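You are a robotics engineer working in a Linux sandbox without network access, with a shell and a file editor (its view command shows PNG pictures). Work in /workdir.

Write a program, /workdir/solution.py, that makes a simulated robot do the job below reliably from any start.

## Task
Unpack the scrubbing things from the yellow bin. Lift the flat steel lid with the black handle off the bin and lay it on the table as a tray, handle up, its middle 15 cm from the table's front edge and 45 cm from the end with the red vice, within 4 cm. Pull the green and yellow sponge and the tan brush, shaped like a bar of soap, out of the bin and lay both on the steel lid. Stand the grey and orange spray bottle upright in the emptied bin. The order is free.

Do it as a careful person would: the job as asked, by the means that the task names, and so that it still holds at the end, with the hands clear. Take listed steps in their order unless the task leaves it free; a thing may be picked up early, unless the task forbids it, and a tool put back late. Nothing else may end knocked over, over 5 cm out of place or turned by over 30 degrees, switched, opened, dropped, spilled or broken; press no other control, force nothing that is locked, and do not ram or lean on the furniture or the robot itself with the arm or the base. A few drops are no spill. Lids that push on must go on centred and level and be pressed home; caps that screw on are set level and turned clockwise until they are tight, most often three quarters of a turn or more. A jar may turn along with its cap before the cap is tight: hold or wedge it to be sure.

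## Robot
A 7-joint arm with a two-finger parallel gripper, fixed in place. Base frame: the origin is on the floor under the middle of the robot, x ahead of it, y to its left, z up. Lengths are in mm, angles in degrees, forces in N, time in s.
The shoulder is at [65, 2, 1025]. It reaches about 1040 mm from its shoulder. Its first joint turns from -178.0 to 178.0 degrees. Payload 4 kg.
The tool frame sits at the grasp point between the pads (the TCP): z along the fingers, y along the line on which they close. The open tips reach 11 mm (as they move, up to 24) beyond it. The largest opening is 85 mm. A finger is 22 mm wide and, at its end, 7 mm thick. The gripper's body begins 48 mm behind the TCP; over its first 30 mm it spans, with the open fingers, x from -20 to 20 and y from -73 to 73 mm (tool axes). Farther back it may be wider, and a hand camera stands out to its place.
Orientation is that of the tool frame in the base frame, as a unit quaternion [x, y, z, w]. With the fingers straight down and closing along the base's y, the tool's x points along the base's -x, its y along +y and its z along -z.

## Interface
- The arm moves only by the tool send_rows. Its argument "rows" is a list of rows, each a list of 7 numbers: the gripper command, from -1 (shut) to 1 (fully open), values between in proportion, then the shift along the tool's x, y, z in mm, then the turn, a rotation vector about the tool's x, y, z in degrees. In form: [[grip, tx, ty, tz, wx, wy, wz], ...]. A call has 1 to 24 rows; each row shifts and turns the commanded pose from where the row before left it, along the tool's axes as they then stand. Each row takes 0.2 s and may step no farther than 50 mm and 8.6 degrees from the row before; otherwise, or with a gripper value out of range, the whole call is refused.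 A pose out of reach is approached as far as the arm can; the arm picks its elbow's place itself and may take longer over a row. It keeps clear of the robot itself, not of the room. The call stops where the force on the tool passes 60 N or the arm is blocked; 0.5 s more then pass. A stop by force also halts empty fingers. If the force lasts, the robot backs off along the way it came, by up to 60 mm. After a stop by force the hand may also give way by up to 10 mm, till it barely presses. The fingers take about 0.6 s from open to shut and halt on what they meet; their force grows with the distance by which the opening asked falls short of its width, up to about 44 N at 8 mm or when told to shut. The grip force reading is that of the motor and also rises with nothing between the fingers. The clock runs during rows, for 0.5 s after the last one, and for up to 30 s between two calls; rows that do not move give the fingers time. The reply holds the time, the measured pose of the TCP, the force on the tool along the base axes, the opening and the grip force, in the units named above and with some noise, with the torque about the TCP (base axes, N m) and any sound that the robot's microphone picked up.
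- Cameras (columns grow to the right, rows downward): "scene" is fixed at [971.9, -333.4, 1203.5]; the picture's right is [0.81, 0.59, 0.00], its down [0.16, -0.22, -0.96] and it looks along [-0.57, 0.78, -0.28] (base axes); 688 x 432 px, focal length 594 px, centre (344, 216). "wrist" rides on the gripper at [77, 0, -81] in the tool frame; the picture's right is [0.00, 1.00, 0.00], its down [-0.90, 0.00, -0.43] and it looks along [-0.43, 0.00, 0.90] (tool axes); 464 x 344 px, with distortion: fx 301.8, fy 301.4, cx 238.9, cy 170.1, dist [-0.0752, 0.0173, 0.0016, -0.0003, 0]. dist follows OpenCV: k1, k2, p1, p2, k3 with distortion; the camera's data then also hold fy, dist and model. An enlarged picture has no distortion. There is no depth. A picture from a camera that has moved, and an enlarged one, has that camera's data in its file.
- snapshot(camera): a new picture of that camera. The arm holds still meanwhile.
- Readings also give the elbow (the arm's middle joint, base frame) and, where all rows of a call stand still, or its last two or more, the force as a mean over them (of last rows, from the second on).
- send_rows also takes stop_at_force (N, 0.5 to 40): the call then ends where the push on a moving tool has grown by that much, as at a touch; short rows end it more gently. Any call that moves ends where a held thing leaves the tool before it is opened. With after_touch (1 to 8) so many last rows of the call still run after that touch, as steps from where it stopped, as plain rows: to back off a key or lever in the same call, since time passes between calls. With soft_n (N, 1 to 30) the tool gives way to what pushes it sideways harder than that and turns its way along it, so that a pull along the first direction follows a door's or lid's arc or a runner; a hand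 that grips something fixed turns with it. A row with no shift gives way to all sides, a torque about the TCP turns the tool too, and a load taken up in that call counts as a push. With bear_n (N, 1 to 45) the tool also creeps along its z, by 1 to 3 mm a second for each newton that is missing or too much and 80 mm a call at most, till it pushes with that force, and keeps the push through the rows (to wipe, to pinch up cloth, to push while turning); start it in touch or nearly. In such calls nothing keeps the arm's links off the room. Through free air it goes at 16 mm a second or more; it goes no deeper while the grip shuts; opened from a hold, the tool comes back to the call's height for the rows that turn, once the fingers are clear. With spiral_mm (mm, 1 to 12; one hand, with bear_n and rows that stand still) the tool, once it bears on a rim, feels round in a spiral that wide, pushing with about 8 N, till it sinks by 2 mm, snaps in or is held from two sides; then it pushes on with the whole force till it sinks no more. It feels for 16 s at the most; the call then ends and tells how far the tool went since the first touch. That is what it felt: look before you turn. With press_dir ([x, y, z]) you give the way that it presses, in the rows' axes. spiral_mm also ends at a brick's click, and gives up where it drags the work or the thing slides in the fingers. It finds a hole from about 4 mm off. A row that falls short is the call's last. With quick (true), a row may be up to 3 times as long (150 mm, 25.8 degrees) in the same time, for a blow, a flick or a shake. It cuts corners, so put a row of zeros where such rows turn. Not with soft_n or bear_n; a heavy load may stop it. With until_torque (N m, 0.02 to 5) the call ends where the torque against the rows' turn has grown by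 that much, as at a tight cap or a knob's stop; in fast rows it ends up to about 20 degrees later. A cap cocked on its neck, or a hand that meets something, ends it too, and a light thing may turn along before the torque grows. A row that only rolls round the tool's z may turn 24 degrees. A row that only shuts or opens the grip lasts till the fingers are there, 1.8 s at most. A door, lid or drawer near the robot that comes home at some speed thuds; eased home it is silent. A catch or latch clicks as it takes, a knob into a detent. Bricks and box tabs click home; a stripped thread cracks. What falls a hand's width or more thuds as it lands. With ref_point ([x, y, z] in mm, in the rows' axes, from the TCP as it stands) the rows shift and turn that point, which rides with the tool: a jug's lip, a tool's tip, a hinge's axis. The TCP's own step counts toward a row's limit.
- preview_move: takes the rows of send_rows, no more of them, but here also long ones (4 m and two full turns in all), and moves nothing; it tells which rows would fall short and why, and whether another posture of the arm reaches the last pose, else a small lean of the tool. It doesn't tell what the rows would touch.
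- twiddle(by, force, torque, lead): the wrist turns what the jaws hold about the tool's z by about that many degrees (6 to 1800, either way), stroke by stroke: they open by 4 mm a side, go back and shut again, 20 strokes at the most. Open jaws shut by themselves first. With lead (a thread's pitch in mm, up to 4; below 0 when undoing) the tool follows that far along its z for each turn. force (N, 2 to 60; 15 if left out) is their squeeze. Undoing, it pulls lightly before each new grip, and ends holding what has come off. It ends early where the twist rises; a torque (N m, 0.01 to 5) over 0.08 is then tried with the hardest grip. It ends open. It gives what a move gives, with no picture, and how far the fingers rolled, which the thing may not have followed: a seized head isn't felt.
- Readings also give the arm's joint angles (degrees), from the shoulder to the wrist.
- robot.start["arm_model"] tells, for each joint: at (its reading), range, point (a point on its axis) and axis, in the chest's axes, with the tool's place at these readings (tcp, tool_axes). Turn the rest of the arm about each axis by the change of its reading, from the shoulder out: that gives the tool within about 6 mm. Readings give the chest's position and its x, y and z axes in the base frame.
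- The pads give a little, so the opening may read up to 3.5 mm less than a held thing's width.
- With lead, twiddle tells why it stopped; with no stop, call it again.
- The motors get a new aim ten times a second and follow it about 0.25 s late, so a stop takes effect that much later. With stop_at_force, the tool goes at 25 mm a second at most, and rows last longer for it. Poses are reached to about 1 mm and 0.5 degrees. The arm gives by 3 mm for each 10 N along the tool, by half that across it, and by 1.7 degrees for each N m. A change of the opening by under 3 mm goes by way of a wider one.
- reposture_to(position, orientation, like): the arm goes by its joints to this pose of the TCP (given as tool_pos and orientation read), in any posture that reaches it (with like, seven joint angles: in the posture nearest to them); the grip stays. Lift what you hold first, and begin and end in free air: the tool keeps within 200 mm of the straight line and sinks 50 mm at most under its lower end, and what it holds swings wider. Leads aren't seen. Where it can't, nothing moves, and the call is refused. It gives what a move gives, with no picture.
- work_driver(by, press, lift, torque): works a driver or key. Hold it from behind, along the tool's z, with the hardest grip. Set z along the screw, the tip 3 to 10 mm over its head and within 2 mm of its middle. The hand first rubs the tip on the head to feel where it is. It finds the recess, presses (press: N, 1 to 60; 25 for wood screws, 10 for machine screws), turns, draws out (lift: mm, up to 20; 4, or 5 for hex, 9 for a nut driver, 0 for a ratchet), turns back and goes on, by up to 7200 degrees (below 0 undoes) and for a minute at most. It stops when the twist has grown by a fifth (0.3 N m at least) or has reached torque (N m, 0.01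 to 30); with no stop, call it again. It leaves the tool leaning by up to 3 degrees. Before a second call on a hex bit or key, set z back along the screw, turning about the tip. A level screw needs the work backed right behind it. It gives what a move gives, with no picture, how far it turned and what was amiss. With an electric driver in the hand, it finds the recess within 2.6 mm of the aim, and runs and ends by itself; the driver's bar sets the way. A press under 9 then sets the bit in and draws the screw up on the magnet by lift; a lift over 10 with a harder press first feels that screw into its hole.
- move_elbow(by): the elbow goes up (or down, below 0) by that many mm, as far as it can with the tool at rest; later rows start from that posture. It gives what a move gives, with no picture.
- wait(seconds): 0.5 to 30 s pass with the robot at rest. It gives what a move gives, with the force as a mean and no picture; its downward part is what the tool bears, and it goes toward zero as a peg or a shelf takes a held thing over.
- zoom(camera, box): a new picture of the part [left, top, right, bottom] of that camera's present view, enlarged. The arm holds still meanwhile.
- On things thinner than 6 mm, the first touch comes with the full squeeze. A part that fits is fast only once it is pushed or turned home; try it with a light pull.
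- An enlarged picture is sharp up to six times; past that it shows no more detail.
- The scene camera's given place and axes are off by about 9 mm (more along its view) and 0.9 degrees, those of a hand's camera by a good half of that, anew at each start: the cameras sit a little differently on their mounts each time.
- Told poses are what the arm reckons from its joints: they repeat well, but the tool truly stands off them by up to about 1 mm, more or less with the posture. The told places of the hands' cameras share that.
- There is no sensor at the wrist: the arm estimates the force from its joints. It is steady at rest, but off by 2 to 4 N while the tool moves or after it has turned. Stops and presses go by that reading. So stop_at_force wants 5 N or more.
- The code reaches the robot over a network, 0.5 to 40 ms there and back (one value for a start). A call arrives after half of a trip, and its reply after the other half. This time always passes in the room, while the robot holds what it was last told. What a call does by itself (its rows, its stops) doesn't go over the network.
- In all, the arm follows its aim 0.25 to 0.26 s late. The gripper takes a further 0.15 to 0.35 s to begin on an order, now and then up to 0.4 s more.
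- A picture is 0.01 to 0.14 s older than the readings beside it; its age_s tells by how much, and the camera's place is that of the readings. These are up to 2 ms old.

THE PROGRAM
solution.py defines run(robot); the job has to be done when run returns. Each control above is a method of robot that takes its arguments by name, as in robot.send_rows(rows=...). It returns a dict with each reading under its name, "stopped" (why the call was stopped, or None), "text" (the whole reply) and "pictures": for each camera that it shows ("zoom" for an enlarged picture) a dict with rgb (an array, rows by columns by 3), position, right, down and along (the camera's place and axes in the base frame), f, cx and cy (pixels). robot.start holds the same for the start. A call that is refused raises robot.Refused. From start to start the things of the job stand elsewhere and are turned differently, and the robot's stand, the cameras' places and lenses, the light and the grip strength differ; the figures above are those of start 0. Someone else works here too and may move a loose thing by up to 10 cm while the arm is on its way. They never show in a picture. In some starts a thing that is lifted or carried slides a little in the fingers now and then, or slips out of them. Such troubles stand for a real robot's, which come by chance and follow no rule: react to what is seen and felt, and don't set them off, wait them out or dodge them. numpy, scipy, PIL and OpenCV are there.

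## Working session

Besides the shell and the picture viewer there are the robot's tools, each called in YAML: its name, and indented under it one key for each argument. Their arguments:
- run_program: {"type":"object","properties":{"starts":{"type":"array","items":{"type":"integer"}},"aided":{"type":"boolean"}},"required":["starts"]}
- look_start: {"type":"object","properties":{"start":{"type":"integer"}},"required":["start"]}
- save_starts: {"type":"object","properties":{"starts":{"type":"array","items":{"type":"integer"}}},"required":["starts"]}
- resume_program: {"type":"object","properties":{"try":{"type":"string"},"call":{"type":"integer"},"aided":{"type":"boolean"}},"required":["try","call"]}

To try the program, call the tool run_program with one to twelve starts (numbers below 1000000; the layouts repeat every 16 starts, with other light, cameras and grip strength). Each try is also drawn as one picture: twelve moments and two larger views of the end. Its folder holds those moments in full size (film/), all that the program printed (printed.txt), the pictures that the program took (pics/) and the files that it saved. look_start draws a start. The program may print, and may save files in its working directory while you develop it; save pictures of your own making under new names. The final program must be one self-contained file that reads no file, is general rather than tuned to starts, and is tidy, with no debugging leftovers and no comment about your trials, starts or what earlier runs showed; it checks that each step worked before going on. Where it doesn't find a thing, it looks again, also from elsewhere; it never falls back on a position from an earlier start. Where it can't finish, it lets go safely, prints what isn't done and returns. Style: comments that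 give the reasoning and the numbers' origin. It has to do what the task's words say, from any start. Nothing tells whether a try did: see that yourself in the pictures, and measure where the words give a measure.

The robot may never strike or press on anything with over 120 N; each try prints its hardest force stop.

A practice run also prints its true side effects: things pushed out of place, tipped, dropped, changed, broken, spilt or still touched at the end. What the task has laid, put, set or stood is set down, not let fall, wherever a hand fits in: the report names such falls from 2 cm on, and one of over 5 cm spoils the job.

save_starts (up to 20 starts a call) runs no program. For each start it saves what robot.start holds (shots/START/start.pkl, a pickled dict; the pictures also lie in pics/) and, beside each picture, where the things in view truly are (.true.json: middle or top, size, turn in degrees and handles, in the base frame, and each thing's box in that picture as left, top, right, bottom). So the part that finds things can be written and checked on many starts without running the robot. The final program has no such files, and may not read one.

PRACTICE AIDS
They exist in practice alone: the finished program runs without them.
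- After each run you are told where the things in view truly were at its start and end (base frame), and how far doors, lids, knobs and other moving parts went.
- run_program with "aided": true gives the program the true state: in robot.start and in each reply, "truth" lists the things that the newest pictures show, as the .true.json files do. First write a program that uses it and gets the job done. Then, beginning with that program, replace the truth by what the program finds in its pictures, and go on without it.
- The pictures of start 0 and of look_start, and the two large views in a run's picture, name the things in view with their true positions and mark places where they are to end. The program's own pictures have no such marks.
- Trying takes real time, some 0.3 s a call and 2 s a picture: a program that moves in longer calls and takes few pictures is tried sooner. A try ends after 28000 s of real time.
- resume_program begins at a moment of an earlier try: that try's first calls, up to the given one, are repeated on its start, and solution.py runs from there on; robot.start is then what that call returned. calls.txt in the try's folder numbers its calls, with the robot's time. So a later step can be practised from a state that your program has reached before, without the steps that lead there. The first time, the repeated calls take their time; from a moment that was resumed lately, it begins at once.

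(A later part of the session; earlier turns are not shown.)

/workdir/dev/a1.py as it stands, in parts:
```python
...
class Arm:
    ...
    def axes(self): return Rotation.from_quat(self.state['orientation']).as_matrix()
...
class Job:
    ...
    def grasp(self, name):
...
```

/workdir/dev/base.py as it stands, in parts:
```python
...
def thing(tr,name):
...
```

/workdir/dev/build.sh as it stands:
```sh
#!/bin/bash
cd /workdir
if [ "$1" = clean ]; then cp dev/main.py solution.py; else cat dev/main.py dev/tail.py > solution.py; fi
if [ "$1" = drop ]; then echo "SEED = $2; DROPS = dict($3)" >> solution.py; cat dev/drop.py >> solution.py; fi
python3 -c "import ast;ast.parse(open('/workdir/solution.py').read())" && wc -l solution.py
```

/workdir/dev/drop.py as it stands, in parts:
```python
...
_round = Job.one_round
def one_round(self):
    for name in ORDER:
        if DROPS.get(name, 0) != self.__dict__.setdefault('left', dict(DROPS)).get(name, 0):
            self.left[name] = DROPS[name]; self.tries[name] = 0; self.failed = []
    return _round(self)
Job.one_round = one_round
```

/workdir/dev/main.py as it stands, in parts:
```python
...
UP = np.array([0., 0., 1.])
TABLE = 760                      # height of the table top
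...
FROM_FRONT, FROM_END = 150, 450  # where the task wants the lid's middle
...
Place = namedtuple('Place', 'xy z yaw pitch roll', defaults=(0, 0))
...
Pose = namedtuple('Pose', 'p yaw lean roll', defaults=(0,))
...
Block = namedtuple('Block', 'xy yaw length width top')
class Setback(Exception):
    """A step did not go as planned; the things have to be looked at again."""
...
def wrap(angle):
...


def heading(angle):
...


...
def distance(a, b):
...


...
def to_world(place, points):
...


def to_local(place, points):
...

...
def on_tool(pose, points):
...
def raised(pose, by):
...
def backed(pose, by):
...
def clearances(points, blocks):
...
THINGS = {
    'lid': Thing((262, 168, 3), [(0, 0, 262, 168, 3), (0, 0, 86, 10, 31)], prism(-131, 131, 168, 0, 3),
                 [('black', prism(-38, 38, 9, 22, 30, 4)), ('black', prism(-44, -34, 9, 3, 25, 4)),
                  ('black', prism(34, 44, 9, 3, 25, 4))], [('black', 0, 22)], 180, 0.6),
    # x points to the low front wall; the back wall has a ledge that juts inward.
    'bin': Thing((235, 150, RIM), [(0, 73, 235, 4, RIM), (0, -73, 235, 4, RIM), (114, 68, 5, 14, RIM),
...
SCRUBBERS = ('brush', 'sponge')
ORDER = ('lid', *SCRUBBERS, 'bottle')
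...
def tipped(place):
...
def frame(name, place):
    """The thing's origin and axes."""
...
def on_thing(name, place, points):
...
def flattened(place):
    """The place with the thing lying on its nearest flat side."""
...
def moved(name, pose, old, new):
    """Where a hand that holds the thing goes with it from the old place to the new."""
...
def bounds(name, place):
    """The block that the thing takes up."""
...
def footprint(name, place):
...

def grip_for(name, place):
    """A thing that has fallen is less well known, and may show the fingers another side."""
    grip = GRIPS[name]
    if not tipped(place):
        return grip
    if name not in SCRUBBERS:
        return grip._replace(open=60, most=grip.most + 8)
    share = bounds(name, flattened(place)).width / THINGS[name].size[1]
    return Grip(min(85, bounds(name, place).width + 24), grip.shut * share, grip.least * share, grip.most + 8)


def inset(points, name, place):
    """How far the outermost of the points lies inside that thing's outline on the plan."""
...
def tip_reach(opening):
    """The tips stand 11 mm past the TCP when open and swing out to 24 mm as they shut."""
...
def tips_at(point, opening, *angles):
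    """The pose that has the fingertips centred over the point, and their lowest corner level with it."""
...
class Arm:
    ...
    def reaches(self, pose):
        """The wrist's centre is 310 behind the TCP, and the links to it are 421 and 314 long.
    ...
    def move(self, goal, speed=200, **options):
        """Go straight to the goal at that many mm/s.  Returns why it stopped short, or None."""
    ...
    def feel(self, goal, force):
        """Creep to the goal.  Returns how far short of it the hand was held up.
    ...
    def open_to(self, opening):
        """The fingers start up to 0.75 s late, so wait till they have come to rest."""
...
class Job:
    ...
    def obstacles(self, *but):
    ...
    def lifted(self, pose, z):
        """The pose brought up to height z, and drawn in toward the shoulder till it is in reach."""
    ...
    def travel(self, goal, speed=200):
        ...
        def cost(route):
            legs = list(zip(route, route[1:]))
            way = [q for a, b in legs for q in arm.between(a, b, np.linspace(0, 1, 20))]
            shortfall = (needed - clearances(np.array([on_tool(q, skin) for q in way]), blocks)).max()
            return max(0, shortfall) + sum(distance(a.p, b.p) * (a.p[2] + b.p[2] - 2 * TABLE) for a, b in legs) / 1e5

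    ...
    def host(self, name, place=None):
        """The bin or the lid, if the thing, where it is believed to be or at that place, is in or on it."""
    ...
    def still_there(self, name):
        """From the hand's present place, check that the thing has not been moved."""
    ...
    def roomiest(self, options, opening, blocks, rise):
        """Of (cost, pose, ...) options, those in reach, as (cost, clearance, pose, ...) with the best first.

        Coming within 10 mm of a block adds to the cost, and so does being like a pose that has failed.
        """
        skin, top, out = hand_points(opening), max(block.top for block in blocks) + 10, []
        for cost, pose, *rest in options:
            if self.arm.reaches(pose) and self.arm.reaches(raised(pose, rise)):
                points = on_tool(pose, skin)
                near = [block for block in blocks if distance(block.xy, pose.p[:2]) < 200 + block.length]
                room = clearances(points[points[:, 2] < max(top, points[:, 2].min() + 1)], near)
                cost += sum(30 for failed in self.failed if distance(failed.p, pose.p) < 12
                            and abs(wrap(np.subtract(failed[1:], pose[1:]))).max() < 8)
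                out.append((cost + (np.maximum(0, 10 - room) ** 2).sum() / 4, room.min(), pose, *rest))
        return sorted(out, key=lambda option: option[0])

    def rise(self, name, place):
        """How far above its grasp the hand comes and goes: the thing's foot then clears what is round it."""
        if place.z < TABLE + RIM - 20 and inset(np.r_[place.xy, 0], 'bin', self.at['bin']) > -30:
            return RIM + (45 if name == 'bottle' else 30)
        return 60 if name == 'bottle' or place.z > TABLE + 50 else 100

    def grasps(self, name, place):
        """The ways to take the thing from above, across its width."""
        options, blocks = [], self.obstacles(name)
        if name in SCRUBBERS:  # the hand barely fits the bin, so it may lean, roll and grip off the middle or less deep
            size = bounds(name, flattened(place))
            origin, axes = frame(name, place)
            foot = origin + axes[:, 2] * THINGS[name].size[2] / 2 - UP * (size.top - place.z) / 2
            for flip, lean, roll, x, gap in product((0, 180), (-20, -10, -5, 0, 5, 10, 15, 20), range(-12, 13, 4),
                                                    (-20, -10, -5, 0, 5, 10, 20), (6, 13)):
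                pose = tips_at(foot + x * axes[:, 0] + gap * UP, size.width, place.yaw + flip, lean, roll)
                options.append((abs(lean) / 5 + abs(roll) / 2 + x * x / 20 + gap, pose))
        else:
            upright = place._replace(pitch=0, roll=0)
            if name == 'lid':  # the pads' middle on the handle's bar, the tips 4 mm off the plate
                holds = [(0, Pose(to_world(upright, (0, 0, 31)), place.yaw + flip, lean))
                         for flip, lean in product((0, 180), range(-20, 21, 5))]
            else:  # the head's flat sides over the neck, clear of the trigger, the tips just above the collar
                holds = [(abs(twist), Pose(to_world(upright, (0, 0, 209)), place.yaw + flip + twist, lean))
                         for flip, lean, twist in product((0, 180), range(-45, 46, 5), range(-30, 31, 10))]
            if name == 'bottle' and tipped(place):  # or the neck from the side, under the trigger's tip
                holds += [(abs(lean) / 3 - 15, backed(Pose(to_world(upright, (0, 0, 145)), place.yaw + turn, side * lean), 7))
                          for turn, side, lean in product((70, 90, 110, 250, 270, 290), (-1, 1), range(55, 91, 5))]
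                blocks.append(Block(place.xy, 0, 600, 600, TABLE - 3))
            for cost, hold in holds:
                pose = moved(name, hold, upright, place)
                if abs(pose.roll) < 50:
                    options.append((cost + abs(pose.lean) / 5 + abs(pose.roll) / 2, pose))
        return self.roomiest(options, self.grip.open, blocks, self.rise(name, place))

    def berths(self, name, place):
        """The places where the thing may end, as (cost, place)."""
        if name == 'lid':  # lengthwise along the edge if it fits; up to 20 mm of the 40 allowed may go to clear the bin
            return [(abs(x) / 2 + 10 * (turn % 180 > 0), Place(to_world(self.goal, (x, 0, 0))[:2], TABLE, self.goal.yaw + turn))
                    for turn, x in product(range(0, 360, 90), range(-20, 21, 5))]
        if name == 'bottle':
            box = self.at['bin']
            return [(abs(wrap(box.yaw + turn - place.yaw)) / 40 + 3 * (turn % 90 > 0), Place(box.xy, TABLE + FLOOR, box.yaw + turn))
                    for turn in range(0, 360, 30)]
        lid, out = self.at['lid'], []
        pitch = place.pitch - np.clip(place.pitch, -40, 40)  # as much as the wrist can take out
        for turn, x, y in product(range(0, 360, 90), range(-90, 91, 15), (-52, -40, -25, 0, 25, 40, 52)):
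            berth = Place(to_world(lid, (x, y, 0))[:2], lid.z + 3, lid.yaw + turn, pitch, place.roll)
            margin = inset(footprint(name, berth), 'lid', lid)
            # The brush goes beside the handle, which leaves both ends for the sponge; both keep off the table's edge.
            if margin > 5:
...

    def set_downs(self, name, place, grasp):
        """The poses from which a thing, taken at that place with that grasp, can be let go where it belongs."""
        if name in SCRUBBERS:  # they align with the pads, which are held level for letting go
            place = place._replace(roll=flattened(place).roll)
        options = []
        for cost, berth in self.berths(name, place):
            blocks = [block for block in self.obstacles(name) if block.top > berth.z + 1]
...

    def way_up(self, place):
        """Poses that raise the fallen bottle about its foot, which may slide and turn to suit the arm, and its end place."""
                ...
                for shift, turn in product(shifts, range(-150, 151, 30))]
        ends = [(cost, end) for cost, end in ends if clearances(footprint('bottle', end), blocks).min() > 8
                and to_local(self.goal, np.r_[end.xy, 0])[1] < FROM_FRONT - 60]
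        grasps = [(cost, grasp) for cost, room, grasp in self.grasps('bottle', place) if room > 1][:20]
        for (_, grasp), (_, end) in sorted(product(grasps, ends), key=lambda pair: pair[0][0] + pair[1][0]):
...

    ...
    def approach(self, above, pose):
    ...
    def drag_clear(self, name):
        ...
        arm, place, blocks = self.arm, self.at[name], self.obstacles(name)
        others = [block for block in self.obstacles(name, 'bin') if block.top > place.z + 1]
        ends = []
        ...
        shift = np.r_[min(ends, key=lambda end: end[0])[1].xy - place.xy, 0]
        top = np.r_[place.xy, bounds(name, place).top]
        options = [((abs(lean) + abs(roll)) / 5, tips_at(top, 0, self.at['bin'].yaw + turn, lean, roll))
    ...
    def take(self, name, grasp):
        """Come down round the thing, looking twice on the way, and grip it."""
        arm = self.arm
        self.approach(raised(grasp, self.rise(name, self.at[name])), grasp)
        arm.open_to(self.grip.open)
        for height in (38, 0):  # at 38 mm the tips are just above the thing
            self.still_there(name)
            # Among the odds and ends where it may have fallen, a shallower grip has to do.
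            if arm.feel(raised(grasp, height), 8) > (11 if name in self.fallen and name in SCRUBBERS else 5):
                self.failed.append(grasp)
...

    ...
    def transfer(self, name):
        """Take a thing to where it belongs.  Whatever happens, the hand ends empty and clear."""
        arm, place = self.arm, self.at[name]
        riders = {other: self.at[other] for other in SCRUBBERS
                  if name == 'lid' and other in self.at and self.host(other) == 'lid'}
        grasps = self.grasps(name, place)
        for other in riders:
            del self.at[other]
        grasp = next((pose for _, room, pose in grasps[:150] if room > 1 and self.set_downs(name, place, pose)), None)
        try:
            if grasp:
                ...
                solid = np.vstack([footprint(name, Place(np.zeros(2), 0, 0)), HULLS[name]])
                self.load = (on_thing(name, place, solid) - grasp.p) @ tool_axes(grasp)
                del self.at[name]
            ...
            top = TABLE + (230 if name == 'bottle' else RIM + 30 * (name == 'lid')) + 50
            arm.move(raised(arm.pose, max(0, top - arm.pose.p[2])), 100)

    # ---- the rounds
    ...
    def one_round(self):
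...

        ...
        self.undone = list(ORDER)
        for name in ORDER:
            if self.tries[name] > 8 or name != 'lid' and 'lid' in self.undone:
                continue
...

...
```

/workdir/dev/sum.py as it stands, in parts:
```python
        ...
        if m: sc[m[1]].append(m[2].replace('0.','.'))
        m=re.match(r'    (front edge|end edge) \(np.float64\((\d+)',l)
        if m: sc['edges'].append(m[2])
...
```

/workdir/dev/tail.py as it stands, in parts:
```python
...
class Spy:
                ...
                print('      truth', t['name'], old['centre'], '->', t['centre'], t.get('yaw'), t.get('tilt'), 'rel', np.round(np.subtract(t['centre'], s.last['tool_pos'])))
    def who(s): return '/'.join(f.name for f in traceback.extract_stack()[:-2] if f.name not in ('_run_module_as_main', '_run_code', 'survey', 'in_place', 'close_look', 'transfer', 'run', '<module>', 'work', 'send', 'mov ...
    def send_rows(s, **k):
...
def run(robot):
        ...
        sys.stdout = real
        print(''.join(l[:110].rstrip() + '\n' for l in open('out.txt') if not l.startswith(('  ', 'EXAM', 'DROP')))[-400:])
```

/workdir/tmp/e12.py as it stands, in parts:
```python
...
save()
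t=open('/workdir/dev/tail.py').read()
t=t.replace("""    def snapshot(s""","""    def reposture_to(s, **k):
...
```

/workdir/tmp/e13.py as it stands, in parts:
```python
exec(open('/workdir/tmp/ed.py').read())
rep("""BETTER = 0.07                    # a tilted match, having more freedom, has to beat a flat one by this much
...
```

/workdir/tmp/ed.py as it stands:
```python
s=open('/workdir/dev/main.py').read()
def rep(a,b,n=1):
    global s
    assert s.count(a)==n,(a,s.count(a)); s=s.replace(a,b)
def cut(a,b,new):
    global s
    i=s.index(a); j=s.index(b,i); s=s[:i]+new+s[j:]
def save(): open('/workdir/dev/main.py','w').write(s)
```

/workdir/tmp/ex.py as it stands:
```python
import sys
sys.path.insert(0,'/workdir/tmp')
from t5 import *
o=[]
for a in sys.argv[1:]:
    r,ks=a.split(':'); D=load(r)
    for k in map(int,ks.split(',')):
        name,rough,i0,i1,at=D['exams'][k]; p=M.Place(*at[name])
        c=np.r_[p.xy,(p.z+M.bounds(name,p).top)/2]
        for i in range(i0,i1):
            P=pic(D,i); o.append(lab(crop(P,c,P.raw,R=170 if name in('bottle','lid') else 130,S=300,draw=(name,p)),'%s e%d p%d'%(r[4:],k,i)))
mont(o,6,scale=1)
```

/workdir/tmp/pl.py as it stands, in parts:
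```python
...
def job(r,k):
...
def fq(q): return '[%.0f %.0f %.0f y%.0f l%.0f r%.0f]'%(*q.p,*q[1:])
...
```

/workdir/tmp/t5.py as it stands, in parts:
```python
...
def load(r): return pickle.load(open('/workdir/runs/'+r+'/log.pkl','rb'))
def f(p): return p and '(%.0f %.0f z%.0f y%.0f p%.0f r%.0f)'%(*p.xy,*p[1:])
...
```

View /workdir/tmp/a.png

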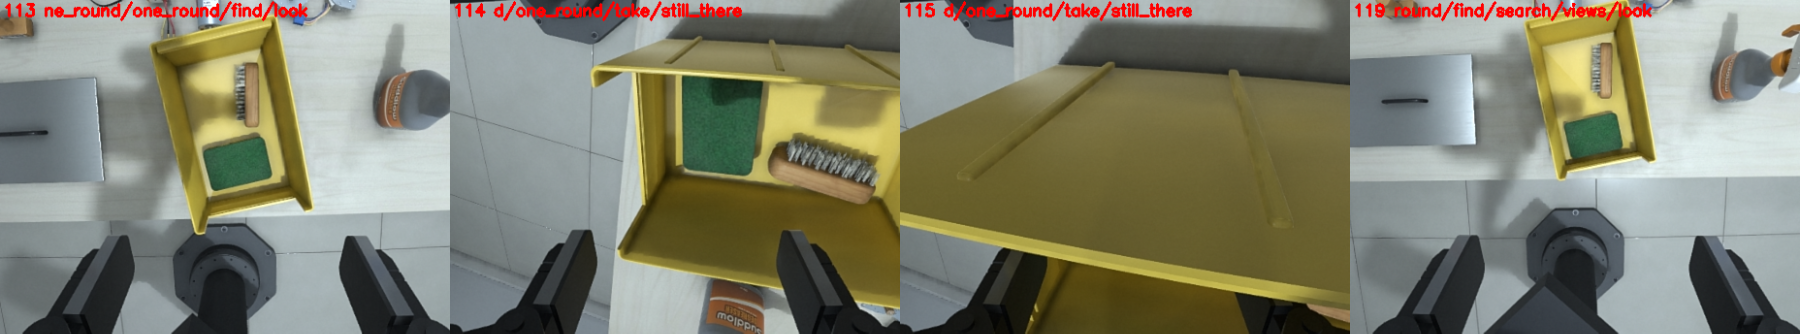

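```bash
cd /workdir && cat > tmp/e14.py <<'E'
exec(open('/workdir/tmp/ed.py').read())
cut("    def grasps(self","    def berths(",'''    def scrubber_grasps(self, name, place):
        """Ways to take the brush or the sponge across its width.

        The hand is 136 mm wide and the bin 142, so the hand may lean, roll, twist, and grip off the middle
        or less deep.  The few ways that fit are found by sampling, then sampling again round the best.
        """
        size, (origin, axes) = bounds(name, flattened(place)), frame(name, place)
        foot = origin + axes[:, 2] * THINGS[name].size[2] / 2 - UP * (size.top - place.z) / 2
        slack = self.grip.open - bounds(name, place).width - 9  # 4.5 mm a side is kept for errors
        blocks, rise = self.obstacles(name), self.rise(name, place)
        # flip, lean, roll, twist, shift along and across, height of the tips over the thing's foot
        low, high = np.array([-1, -25, -14, -25, -25, -5, 5]), np.array([1, 25, 14, 25, 25, 5, 15])

        def options(samples):
            for sample in np.clip(samples, low, high):
                flip, lean, roll, twist, x, y, gap = sample
                cos, sin = heading(twist)
                if size.width * (1 / cos - 1) + 22 * abs(sin) + 2 * abs(y) < slack:
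                    point = foot + x * axes[:, 0] + np.r_[y * heading(place.yaw + 90), gap]
                    pose = tips_at(point, size.width, place.yaw + twist + 180 * (flip > 0), lean, roll)
                    yield abs(lean) / 5 + abs(roll) / 2 + abs(twist) / 3 + x * x / 30 + abs(y) + 1.5 * gap, pose, sample

        random = np.random.default_rng(0)
        ranked = self.roomiest(options(random.uniform(low, high, (4000, 7))), self.grip.open, blocks, rise)
        for spread in (0.12, 0.06, 0.03):
            best = np.reshape([option[-1] for option in ranked[:12]] * 40, (-1, 7))
            near = best + spread * (high - low) * random.normal(size=best.shape)
            ranked = sorted(ranked + self.roomiest(options(near), self.grip.open, blocks, rise), key=lambda o: o[0])
        return [option[:3] for option in ranked]

    def grasps(self, name, place):
        """The ways to take the thing, as (cost, clearance, pose) with the best first."""
        if name in SCRUBBERS:
            return self.scrubber_grasps(name, place)
        upright, blocks = place._replace(pitch=0, roll=0), self.obstacles(name)
        if name == 'lid':  # the pads' middle on the handle's bar, the tips 4 mm off the plate
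            holds = [(0, Pose(to_world(upright, (0, 0, 31)), place.yaw + flip, lean))
                     for flip, lean in product((0, 180), range(-20, 21, 5))]
        else:  # the head's flat sides over the neck, clear of the trigger, the tips just above the collar
            holds = [(abs(twist), Pose(to_world(upright, (0, 0, 209)), place.yaw + flip + twist, lean))
                     for flip, lean, twist in product((0, 180), range(-45, 46, 5), range(-30, 31, 10))]
        if name == 'bottle' and tipped(place):  # or the neck under the trigger's tip, from the side or half from behind
            neck = to_world(upright, (0, 0, 145))
            for side, turn, lean, way in product((-1, 1), range(30, 101, 10), range(55, 91, 5), (-1, 1)):
                hold = Pose(neck, place.yaw + side * turn + 180 * (way < 0), way * lean)
                holds.append((lean / 3 - 15 + abs(turn - 80) / 5, backed(hold, 7)))
            blocks.append(Block(place.xy, 0, 900, 900, TABLE - 3))
        poses = [(cost, moved(name, hold, upright, place)) for cost, hold in holds]
        options = [(cost + abs(pose.lean) / 5 + abs(pose.roll) / 3, pose) for cost, pose in poses if abs(pose.roll) < 75]
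        return self.roomiest(options, self.grip.open, blocks, self.rise(name, place))

''')
rep("""def grip_for(""",'''def as_held(name, place, grasp):
    """The place into which the closing pads bring a light thing: square to them and midway between them."""
    if name not in SCRUBBERS:
        return place
    along = heading(grasp.yaw)
    return Place(grasp.p[:2] + along * ((place.xy - grasp.p[:2]) @ along), place.z,
                 place.yaw + wrap(2 * (grasp.yaw - place.yaw)) / 2, place.pitch, flattened(place).roll)


def grip_for(''')
rep("""        if name in SCRUBBERS:  # they align with the pads, which are held level for letting go
            place = place._replace(roll=flattened(place).roll)
        options = []
""","""        place, options = as_held(name, place, grasp), []
""")
rep("(on_thing(name, place, solid) - grasp.p)","(on_thing(name, as_held(name, place, grasp), solid) - grasp.p)")
rep("return grip._replace(open=60, most=grip.most + 8)","return grip._replace(open=54, most=grip.most + 8)")
cut("        others = [block for block in self.obstacles(name, 'bin')","        top = np.r_[place.xy, bounds",'''        if self.host(name) == 'bin':  # onto its middle line; the other scrubber may be nudged by 8 mm
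            spots = [to_world(self.at['bin'], (x, 0, 0))[:2] for x in range(-60, 61, 15)]
            # The bin's floor is 8 mm smaller all round than its rim.
            spots = [xy for xy in spots if inset(footprint(name, place._replace(xy=xy)), 'bin', self.at['bin']) > 10]
            others, least = self.obstacles(name, 'bin', 'lid'), -8
        else:
            spots = [place.xy + length * heading(turn) for turn, length in product(range(0, 360, 45), (25, 55))]
            others, least = [block for block in blocks if block.top > place.z + 4], 0
        ends = []
        for xy in spots:
            way = [footprint(name, place._replace(xy=place.xy + share * (xy - place.xy))) for share in (0.6, 1)]
            if distance(xy, place.xy) > 5 and clearances(np.array(way), others).min() > least and self.on_table(xy):
                ends += [(cost + 50 * (room < 2) + distance(xy, place.xy) / 5, xy)
                         for cost, room, _ in self.grasps(name, place._replace(xy=xy))[:1]]
        if not ends:
            raise Setback(f'there is no room to slide the {name}')
        shift = np.r_[min(ends, key=lambda end: end[0])[1] - place.xy, 0]
''')
rep("""    def rise(self""",'''    def on_table(self, xy):
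        """Whether a small thing with its middle there keeps 60 mm from the front edge."""
        return to_local(self.goal, np.r_[xy, 0])[1] < FROM_FRONT - 60

    def rise(self''')
rep("""        ends = [(cost, end) for cost, end in ends if clearances(footprint('bottle', end), blocks).min() > 8
                and to_local(self.goal, np.r_[end.xy, 0])[1] < FROM_FRONT - 60]
""","""        ends = [(cost, end) for cost, end in ends
                if clearances(footprint('bottle', end), blocks).min() > 8 and self.on_table(end.xy)]
""")
rep("""        arm = self.arm
        self.approach(raised(grasp, self.rise(name, self.at[name])), grasp)
        arm.open_to(self.grip.open)
        for height in (38, 0):  # at 38 mm the tips are just above the thing
            self.still_there(name)
""","""        arm, place = self.arm, self.at[name]
        # At 38 mm from the grasp the tips are just short of the thing.  A tilted handle or neck is met head-on.
        near = backed(grasp, 38) if tipped(place) and name not in SCRUBBERS else raised(grasp, 38)
        self.approach(raised(near, self.rise(name, place) - 38), grasp)
        arm.open_to(self.grip.open)
        for pose in (near, grasp):
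            self.still_there(name)
""")
rep("if arm.feel(raised(grasp, height), 8) >","if arm.feel(pose, 8) >")
rep("""            return max(0, shortfall) + sum(""","""            unreached = sum(not arm.reaches(q) for q in way) / 10
            return max(0, shortfall) + unreached + sum(""")
rep("""            arm.move(raised(arm.pose, max(0, top - arm.pose.p[2])), 100)
""","""            arm.move(self.lifted(arm.pose, top), 100)
""")
rep("""        for name in ORDER:
            if self.tries[name] > 8""","""        # If one scrubber is hard to get, taking out the other makes room.
        for name in ('lid', *sorted(SCRUBBERS, key=lambda name: self.tries[name] // 3), 'bottle'):
            if self.tries[name] > 8""")
save()
E
python3 tmp/e14.py; cat > tmp/pl2.py <<'E'
import sys
sys.path.insert(0,'/workdir/tmp')
from pl import *
def show(j,name,p,n=2):
    t0=time.time(); G=j.grasps(name,p); 
    for c,room,q in G[:n]: print('  ',name,'%.1f room %.1f'%(c,room),fq(q),'tw %.0f'%(M.wrap(2*(q.yaw-p.yaw))/2),M.to_local(p,q.p),len(G),round(time.time()-t0,1))
    return G
j,name,p=job('015_start0',6); show(j,name,p,3)
try:
    way,end=j.way_up(p); print(f(end),[fq(q) for q in way[::3]],fq(way[-1]))
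except M.Setback as e: print(e)
for k in (1,3,11):
    j,name,p=job('015_start4',k); show(j,name,p,1)
for st in (0,4,8,1,12):
    D=load({0:'012',4:'012',8:'012',1:'013',12:'014'}[st]+'_start%d'%st); e=[e for e in D['log'] if 'take' in e['who']][2]; T=e['truth']
    j.at={'bin':M.Place(np.array(T['parts bin']['centre'][:2]),760,T['parts bin']['yaw']-90),'brush':M.Place(np.array(T['parts brush']['centre'][:2]),764,T['parts brush']['yaw']),'sponge':M.Place(np.array(T['sponge']['centre'][:2]),764,T['parts bin']['yaw'])}
    for name in ('brush','sponge'):
        j.grip=M.grip_for(name,j.at[name]); show(j,name,j.at[name],1); del j.at[name]
E
python3 tmp/pl2.py
```

```text
   bottle 27.5 room 8.7 [490 218 861 y9 l21 r69] tw 6 [ -1.4 -90.  100.5] 241 0.2
   bottle 27.5 room 7.6 [490 218 861 y9 l16 r69] tw 6 [ -1.4 -90.  100.5] 241 0.2
   bottle 28.1 room 10.1 [490 218 861 y9 l26 r69] tw 6 [ -1.4 -90.  100.5] 241 0.2
(467 379 z760 y4 p0 r0) ['[490 218 861 y9 l21 r69]', '[480 262 938 y5 l17 r41]', '[470 347 973 y4 l15 r10]'] [467 379 972 y4 l15 r0]
   brush 37.7 room 6.0 [501 454 799 y107 l16 r11] tw 19 [-3.9 -8.1 34.8] 2847 2.6
   brush 38.3 room 0.0 [539 418 794 y41 l22 r-1] tw -3 [-7.5  0.6 30.4] 2386 2.3
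   brush 39.1 room -0.1 [551 436 794 y42 l14 r-0] tw -3 [-0.8 -0.1 30.2] 2255 2.2
   brush 36.2 room 2.7 [449 443 794 y-56 l-18 r-0] tw -0 [ 3.7  0.2 29.6] 2168 1.3
   sponge 27.4 room 6.4 [512 373 798 y27 l-7 r-13] tw -7 [13.1  3.7 34.3] 1516 1.1
   brush 35.9 room 2.8 [530 454 793 y56 l15 r0] tw -0 [ 8.3  0.  29.5] 1490 0.7
   sponge 28.0 room 6.0 [492 374 797 y-44 l-7 r-14] tw -10 [13.1  4.3 33.5] 2051 0.9
   brush 37.5 room 2.2 [478 291 793 y-35 l-11 r0] tw -1 [ 2.4  0.8 29.3] 2193 1.1
   sponge 27.5 room 6.4 [562 249 798 y49 l-7 r-13] tw -7 [13.1  3.7 34.3] 1505 0.9
   brush 37.6 room 2.8 [342 489 795 y43 l14 r-0] tw -0 [ 7.8 -0.3 30.8] 1622 1.0
   sponge 27.7 room 5.7 [269 437 799 y135 l-9 r11] tw 2 [-11.4   3.2  34.8] 2103 1.1
   brush 36.7 room 2.9 [415 312 794 y322 l16 r0] tw 0 [ 5.  -0.4 29.7] 2218 1.3
   sponge 27.4 room 6.5 [352 379 798 y59 l-7 r13] tw 7 [-13.2   4.3  34. ] 1603 1.0
```

```bash
cd /workdir && cat > tmp/e15.py <<'E'
exec(open('/workdir/tmp/ed.py').read())
rep("""                    yield abs(lean) / 5 + abs(roll) / 2 + abs(twist) / 3 + x * x / 30 + abs(y) + 1.5 * gap, pose, sample
""","""                    higher_tip = gap + size.width * abs(heading(roll)[1])
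                    yield 1.5 * higher_tip + abs(lean) / 4 + abs(twist) / 3 + x * x / 30 + abs(y), pose, sample
""")
save()
E
python3 tmp/e15.py; cat > tmp/pl3.py <<'E'
import sys
sys.path.insert(0,'/workdir/tmp')
from pl import *
def show(j,name,p,n=1):
    t0=time.time(); G=j.grasps(name,p); w=M.bounds(name,p).width
    for c,room,q in G[:n]:
        tips=M.on_tool(q,[(0,s*w/2,M.tip_reach(w)) for s in (-1,1)])[:,2]-p.z
        print('  ',name,'%.1f room %.1f'%(c,room),fq(q),'tw %.0f'%(M.wrap(2*(q.yaw-p.yaw))/2),M.to_local(p,q.p),'tips',tips,'at',M.to_local(j.at['bin'],np.r_[p.xy,0])[:2])
    return G
j,name,p=job('015_start4',11)
for st in (0,4,1):
    D=load({0:'012',4:'012',8:'012',1:'013',12:'014'}[st]+'_start%d'%st); e=[e for e in D['log'] if 'take' in e['who']][2]; T=e['truth']
    j.at={'bin':M.Place(np.array(T['parts bin']['centre'][:2]),760,T['parts bin']['yaw']-90),'brush':M.Place(np.array(T['parts brush']['centre'][:2]),764,T['parts brush']['yaw']),'sponge':M.Place(np.array(T['sponge']['centre'][:2]),764,T['parts bin']['yaw'])}
    for name in ('brush','sponge'):
        j.grip=M.grip_for(name,j.at[name]); p=j.at[name]; show(j,name,p)
        if name=='sponge':
            j.grip=j.grip._replace(open=72); show(j,name,p)
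            j.grip=j.grip._replace(open=76); show(j,name,p._replace(xy=j.at['bin'].xy+15*M.heading(j.at['bin'].yaw)))
        del j.at[name]
E
python3 tmp/pl3.py
```

```text
   brush 37.6 room 2.7 [450 442 794 y-56 l-16 r0] tw -0 [ 5.1  0.7 29.7] tips [8.4 8.2] at [-55.5   0. ]
   sponge 38.5 room 8.4 [505 368 803 y31 l7 r-7] tw -3 [ 4.3  2.6 38.6] tips [16.8 24.3] at [44.7  0. ]
   sponge 39.7 room 7.6 [513 373 801 y34 l-9 r-9] tw -0 [13.5  2.8 36.7] tips [14.2 23.3] at [44.7  0. ]
   sponge 27.5 room 4.3 [498 395 792 y34 l-8 r0] tw 0 [13.4 -0.5 28.4] tips [10.3 10.1] at [15. -0.]
   brush 37.9 room 2.8 [532 457 794 y56 l16 r0] tw 0 [ 4.6 -0.1 29.9] tips [8.4 8.4] at [-55.5  -0. ]
   sponge 38.5 room 7.7 [483 378 802 y-36 l6 r-7] tw -2 [ 3.8  2.2 38.5] tips [16.9 23.8] at [44.7 -0. ]
   sponge 39.2 room 8.0 [475 384 803 y147 l7 r7] tw 1 [-6.1  2.6 38.9] tips [24.5 17.2] at [44.7 -0. ]
   sponge 28.2 room 3.9 [506 395 792 y-35 l-9 r0] tw -1 [12.6 -0.4 28.2] tips [10.1 10. ] at [15.  0.]
   brush 38.9 room 2.7 [340 487 795 y43 l15 r-0] tw -0 [10.1 -0.3 30.6] tips [9. 9.] at [-55.9   0.2]
   sponge 39.0 room 7.6 [281 423 801 y-54 l6 r-7] tw -7 [ 6.7  2.8 36.8] tips [15.  22.4] at [44.6 -0.6]
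   sponge 39.1 room 7.0 [272 432 801 y138 l6 r8] tw 5 [-5.9  2.3 36.8] tips [23.  14.5] at [44.6 -0.6]
   sponge 28.2 room 3.9 [304 436 792 y-48 l-9 r0] tw -1 [12.6 -0.4 28.2] tips [10.1 10. ] at [15.  0.]
```

```bash
cd /workdir && cat > tmp/e16.py <<'E'
exec(open('/workdir/tmp/ed.py').read())
rep("Coming within 10 mm of a block","Coming within 8 mm of a block")
rep("(np.maximum(0, 10 - room) ** 2).sum() / 4","(np.maximum(0, 8 - room) ** 2).sum() / 3")
save()
d=open('/workdir/dev/drop.py').read()
d=d.replace("    return _round(self)","    if max(self.tries.values(), default=0) > 4: print('HARNESS gives up', self.tries); return False\n    return _round(self)")
open('/workdir/dev/drop.py','w').write(d)
t=open('/workdir/dev/tail.py').read()
t=t.replace("'picture', 'searches')","'picture', 'searches', 'one_round', '<genexpr>', 'get_to', 'views', '<lambda>')").replace("[-400:])","[-200:])")
open('/workdir/dev/tail.py','w').write(t)
E
python3 tmp/e16.py; python3 tmp/pl3.py | head -2; cat > dev/ev.sh <<'E'
#!/bin/bash
for r in /workdir/runs/$1*; do echo == $(basename $r) $(grep -c SHORT $r/out.txt) short, $(grep -c drag_clear/open_to $r/out.txt) drag-opens; grep -E '^(DROP|EXAM|Looking|Stopped|Trace|HARN|Not in|Done|[A-Za-z]*Error)|REFUSED' $r/out.txt | sed 's/ Pose.*//; s/Looking again: /  > /; s/^EXAM \([a-z]*\) ([^)]*)/  E \1/; s/Done.*/Done/' | grep -v 'left the fingers' | cut -c1-130 | uniq | head -${2:-40}; done
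E
chmod +x dev/ev.sh; dev/build.sh drop 1 "brush=4, bottle=3"
```

```text
   brush 30.5 room 2.6 [451 440 795 y-56 l-15 r-0] tw 0 [ 7.7  0.2 30.6] tips [8.9 8.9] at [-55.5   0. ]
   sponge 34.9 room 6.6 [507 369 798 y28 l9 r-8] tw -6 [ 6.5  3.  33.9] tips [11.8 20.1] at [44.7  0. ]
1506 solution.py
```

run_program:
  starts: [0,4]
  aided: true

```text
start 0: the program ran to its end; ended at 1334 s after 516 calls; force stops 0; side effects: spray tipped; rod was pushed out of place; spray was dropped, not set down; parts brush was dropped, not set down; picture: runs/016_start0/film.png
truly, at the start (base frame, mm): bath lid middle [469.0, 413.0, 901.0], turned -56.0 degrees; sponge middle [503.0, 363.0, 780.0]; parts brush middle [447.0, 446.0, 781.0], turned -56.0 degrees; degreaser spray middle [779.0, 207.0, 872.0], turned 163.0 degrees
truly, at the end (base frame, mm): bath lid middle [227.0, 691.0, 776.0], turned 135.0 degrees; table front strip top [516.0, 375.0, 760.0], turned -45.0 degrees; parts brush middle [189.0, 652.0, 784.0], turned -45.0 degrees; degreaser spray middle [903.0, 378.0, 786.0], turned 76.0 degrees; motor bin top [478.0, 400.0, 764.0], turned 33.0 degrees; parts bin middle [478.0, 400.0, 822.0], turned 33.0 degrees
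truly, parts that move: degreaser spray trigger turns from 0 (shut) to 20 (open) degrees: -0 at the start, -0 to -0 on the way, -0 at the end; hollow-ended pulley turns from 0 (shut) to 360 (open) degrees: 0 at the start, 0 to 0 on the way, 0 at the end; motor bell turns from 0 (shut) to 360 (open) degrees: 0.1 at the start, 0.1 to 0.1 on the way, 0.1 at the end; large flanged pulley turns from 0 (shut) to 360 (open) degrees: 0 at the start, 0 to 0 on the way, 0 at the end; vice jaw slides from 0 (shut) to 80 (open) mm: 0 at the start, 0 to 0 on the way, 0 at the end; tester power key slides from 0 (shut) to 2 (open) mm: -0 at the start, -0 to -0 on the way, -0 at the end; pinion turns from 0 (shut) to 360 (open) degrees: -0 at the start, -0 to -0 on the way, -0 at the end; pinion turns from 0 (shut) to 360 (open) degrees: -0 at the start, -0 to -0 on the way, -0 at the end
 again: there is no way to stand the bottle up.
HARNESS gives up Counter({'bottle': 5, 'lid': 1, 'brush': 1, 'sponge': 1})
Not in place, or not seen to be: bottle.
GOAL [225.1 690.5] true [226. 693.]

start 4: the program ran to its end; ended at 927 s after 384 calls; force stops 0; side effects: parts brush was dropped, not set down; picture: runs/016_start4/film.png
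truly, at the start (base frame, mm): bath lid middle [512.0, 428.0, 901.0], turned -124.0 degrees; table front strip top [551.0, 340.0, 760.0], turned -45.0 degrees; sponge middle [479.0, 378.0, 780.0]; parts brush middle [535.0, 461.0, 781.0], turned -124.0 degrees; degreaser spray middle [711.0, 265.0, 872.0], turned -146.0 degrees
truly, at the end (base frame, mm): bath lid middle [233.0, 684.0, 776.0], turned -43.0 degrees; table front strip top [551.0, 340.0, 760.0], turned -45.0 degrees; sponge middle [318.0, 650.0, 782.0]; parts brush middle [219.0, 632.0, 783.0], turned -45.0 degrees; degreaser spray middle [711.0, 265.0, 872.0], turned -146.0 degrees; motor bin top [503.0, 416.0, 764.0], turned -34.0 degrees; parts bin middle [503.0, 416.0, 822.0], turned -34.0 degrees
truly, parts that move: degreaser spray trigger turns from 0 (shut) to 20 (open) degrees: -0 at the start, -0 to -0 on the way, -0 at the end; hollow-ended pulley turns from 0 (shut) to 360 (open) degrees: 0 at the start, 0 to 0 on the way, 0 at the end; pinion turns from 0 (shut) to 360 (open) degrees: -0 at the start, -0 to -0 on the way, -0 at the end; motor bell turns from 0 (shut) to 360 (open) degrees: 0.1 at the start, 0.1 to 0.1 on the way, 0.1 at the end; large flanged pulley turns from 0 (shut) to 360 (open) degrees: 0 at the start, 0 to 0 on the way, 0 at the end; vice jaw slides from 0 (shut) to 80 (open) mm: 0 at the start, 0 to 0 on the way, 0 at the end; pinion turns from 0 (shut) to 360 (open) degrees: -0 at the start, -0 to -0 on the way, -0 at the end; pinion turns from 0 (shut) to 360 (open) degrees: -0 at the start, -0 to -0 on the way, -0 at the end
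 is no way to take the lid to its place.
HARNESS gives up Counter({'lid': 5, 'brush': 1, 'sponge': 1})
Not in place, or not seen to be: lid, brush, sponge, bottle.
GOAL [257.5 665.1] true [261. 658.]
```

```bash
cd /workdir; dev/ev.sh 016
```

```text
== 016_start0 24 short, 0 drag-opens
DROP brush 0.31
  E brush (336 669 z763 y110 p0 r0) true (336, 672, 783, 109.0, 180)
DROP brush 0.5
  E brush (365 589 z760 y157 p0 r0) true (365, 591, 780, 157.0, 176)
DROP brush 0.09
  E brush False true (477, 412, 782, 27.0, 90)
  > the brush is not to be seen.
  E brush (474 416 z760 y28 p0 r0) true (474, 416, 781, 28.0, 180)
DROP brush 0.33
  E brush (293 508 z760 y25 p0 r-90) true (293, 510, 778, 25.0, 90)
DROP bottle 0.75
  E bottle (484 408 z764 y353 p0 r0) true (492, 407, 876, 175.0, 0)
DROP bottle 0.61
  E bottle False true (903, 378, 786, 76.0, 90)
  E bottle (905 387 z760 y255 p0 r-90) true (903, 378, 786, 76.0, 90)
  > there is no way to stand the bottle up.
  E bottle (905 387 z760 y-105 p0 r-90) true (903, 378, 786, 76.0, 90)
  > there is no way to stand the bottle up.
  E bottle (905 387 z760 y255 p0 r-90) true (903, 378, 786, 76.0, 90)
  > there is no way to stand the bottle up.
  E bottle (905 387 z760 y254 p0 r-90) true (903, 378, 786, 76.0, 90)
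  > there is no way to stand the bottle up.
  E bottle (905 387 z760 y255 p0 r-90) true (903, 378, 786, 76.0, 90)
  > there is no way to stand the bottle up.
HARNESS gives up Counter({'bottle': 5, 'lid': 1, 'brush': 1, 'sponge': 1})
Not in place, or not seen to be: bottle.
== 016_start4 14 short, 1 drag-opens
DROP brush 0.22
  E brush False true (300, 554, 783, -105.0, 77)
  E brush (301 555 z760 y75 p-0 r-81) true (300, 554, 783, -105.0, 77)
DROP brush 0.2
  E brush False true (541, 431, 781, -1.0, 180)
  > the brush is not to be seen.
  E brush (541 434 z760 y-2 p0 r-0) true (541, 433, 781, -2.0, 180)
DROP brush -0.05
  E brush (442 382 z764 y84 p0 r90) true (443, 381, 782, -96.0, 90)
  E brush (478 381 z764 y85 p0 r90) true (479, 378, 782, -96.0, 90)
DROP brush 0.43
  E brush (347 572 z760 y45 p0 r0) true (350, 568, 781, -135.0, 54)
  E lid (233 684 z760 y137 p0 r0) true (233, 684, 776, -43.0, 0)
  > there is no way to take the lid to its place.
HARNESS gives up Counter({'lid': 5, 'brush': 1, 'sponge': 1})
Not in place, or not seen to be: lid, brush, sponge, bottle.
```

```bash
cd /workdir; grep -h 'truth bath lid' runs/016_start4/out.txt | cut -c1-120 | tail -5; grep -n -A12 'DROP bottle 0.61' runs/016_start0/out.txt | grep -E 'DROP|truth' | sed 's/np.float64//g' | cut -c1-170; grep -h SHORT runs/016*/out.txt | awk 'NR%2==0' | sed 's/out of reach, approached as far as the arm can//' | cut -c1-190 | head -20;  python3 tmp/ex.py 016_start0:0,2,3,7 016_start4:0,2
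```

```text
      truth bath lid [513.0, 428.0, 960.0] -> [334.0, 594.0, 959.0] -69.0 1 rel [  0.  -1. -16.]
      truth bath lid [334.0, 594.0, 959.0] -> [257.0, 665.0, 876.0] -45.0 0 rel [  0.   0. -16.]
      truth bath lid [257.0, 665.0, 876.0] -> [257.0, 665.0, 776.0] -45.0 0 rel [ -0.  -0. -15.]
      truth bath lid [256.0, 666.0, 776.0] -> [253.0, 669.0, 776.0] -45.0 0 rel [-79. 114. -12.]
      truth bath lid [253.0, 669.0, 776.0] -> [233.0, 684.0, 776.0] -43.0 0 rel [-98. 128. -13.]
604:DROP bottle 0.61 Pose(p=array([ 615.4,  321.2, 1134. ]), yaw=(-6.524577856112337), lean=4.286485901931813, roll=14.525992398320227)
606-      truth degreaser spray [625.0, 345.0, 1041.0] -> [903.0, 378.0, 786.0] 76.0 90 rel [ 287.   57. -348.]
  SHORT [ 793.7  303.6 1038.4] [-18.4  40.    0. ] [ 810.   250.5 1037.6] [ 4.3 40.  -0.1] [175. -64.  95.  58.  96.  74. -52.] 9] : row 1 (row 1: joint 1 at its end (1 is at the shoulder); 
  SHORT [ 810.   250.5 1140. ] [ 4.3 40.  -0.1] [ 809.9  247.5 1048. ] [ 3.9 40.3  0. ] [175. -63.  95.  58.  95.  74. -52.] 1] : row 1 (row 1: joint 1 at its end (1 is at the shoulder); sho
  SHORT [ 793.7  303.6 1038.4] [-18.4  40.    0. ] [ 809.9  247.4 1047.6] [ 3.6 40.3  0.1] [176. -63.  95.  57.  95.  74. -52.] 0] : row 1 (row 1: joint 1 at its end (1 is at the shoulder); 
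  SHORT [ 831.4  229.9 1059.6] [16.6 30.   0. ] [ 818.   236.  1052.2] [ 7.7 36.8  0.6] [175. -62.  96.  51.  88.  74. -40.] 0] : row 2 (row 2: joint 1 at its end (1 is at the shoulder); sho
  SHORT [ 818.  236. 1140.] [ 7.7 36.8  0.6] [ 818.1  232.2 1067.3] [ 7.5 37.1  0.7] [175. -61.  96.  49.  87.  75. -39.] 9] : row 2 (row 2: joint 1 at its end (1 is at the shoulder); short 
  SHORT [ 831.4  229.9 1059.6] [16.6 30.   0. ] [ 821.7  227.1 1065.7] [ 9.6 35.5  1.5] [175. -62.  95.  46.  85.  75. -34.] 9] : row 3 (row 3: joint 1 at its end (1 is at the shoulder); sho
  SHORT [ 702.2  338.4 1044.6] [-36.4  40.    0. ] [ 725.5  267.6 1044.6] [-1.8 40.  -0.3] [175. -61.  90.  73. 100.  85. -71.] 9] : row 1 (row 1: joint 1 at its end (1 is at the shoulder); 
  SHORT [ 725.5  267.6 1140. ] [-1.8 40.  -0.3] [ 726.3  265.6 1058.9] [-2.4 40.   0.4] [175. -57.  94.  72.  95.  82. -71.] 1] : row 2 (row 2: joint 1 at its end (1 is at the shoulder); sho
  SHORT [ 702.2  338.4 1044.6] [-36.4  40.    0. ] [ 726.4  264.6 1059.4] [-2.8 40.   0.3] [175. -57.  94.  71.  95.  82. -71.] 1] : row 1 (row 1: joint 1 at its end (1 is at the shoulder); 
  SHORT [ 742.1  229.3 1081.5] [18.6 18.   0. ] [ 736.6  237.4 1074. ] [11.3 25.5  0.5] [175. -58.  93.  50.  77.  87. -36.] 1] : row 3 (row 3: joint 1 at its end (1 is at the shoulder); sho
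  SHORT [ 736.6  237.4 1140. ] [11.3 25.5  0.5] [ 737.7  233.8 1086.2] [10.8 25.8  0.7] [175. -56.  95.  49.  75.  86. -35.] 0] : row 2 (row 2: joint 1 at its end (1 is at the shoulder); sho
  SHORT [ 742.1  229.3 1081.5] [18.6 18.   0. ] [ 739.1  228.1 1084.8] [11.9 24.5  1.2] [175. -57.  95.  47.  74.  87. -32.] 0] : row 3 (row 3: joint 1 at its end (1 is at the shoulder); sho
  SHORT [  73.3  379.8 1250. ] [88. 48.  0.] [ 181.4  359.7 1251. ] [71.  48.3  0. ] [130.  50. 160. 105. -73. 117.  70.] .9] : row 1 (row 1: the arm would meet the robot's body; short by 8.
  SHORT [ 662.5  398.7 1053.9] [-29.7  36.    0. ] [ 698.9  321.  1053.8] [14.5 36.2  0.4] [175. -56.  95.  72.  86.  74. -56.] 2] : row 1 (row 1: joint 1 at its end (1 is at the shoulder); 
  SHORT [ 698.9  321.  1140. ] [14.5 36.2  0.4] [ 699.3  317.2 1075.7] [14.5 36.2  0.4] [175. -54.  95.  69.  83.  75. -53.] 1] : row 2 (row 2: joint 1 at its end (1 is at the shoulder); sho
  SHORT [ 662.5  398.7 1053.9] [-29.7  36.    0. ] [ 700.5  315.9 1075.4] [13.5 36.3  1. ] [175. -54.  95.  69.  83.  75. -54.] 0] : row 1 (row 1: joint 1 at its end (1 is at the shoulder); 
  SHORT [ 701.2  302.8 1081.5] [25.3 18.   0. ] [ 701.4  311.4 1077.9] [14.9 34.1  1.2] [175. -56.  93.  66.  82.  78. -50.] 2] : row 2 (row 2: joint 1 at its end (1 is at the shoulder); sho
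  SHORT [ 701.4  311.4 1140. ] [14.9 34.1  1.2] [ 703.3  307.7 1090.8] [14.3 34.3  1.6] [175. -54.  95.  65.  79.  77. -48.] 0] : row 2 (row 2: joint 1 at its end (1 is at the shoulder); sho
  SHORT [ 701.2  302.8 1081.5] [25.3 18.   0. ] [ 703.9  304.6 1090.3] [15.2 33.   1.7] [175. -54.  94.  63.  78.  78. -46.] 0] : row 2 (row 2: joint 1 at its end (1 is at the shoulder); sho
```

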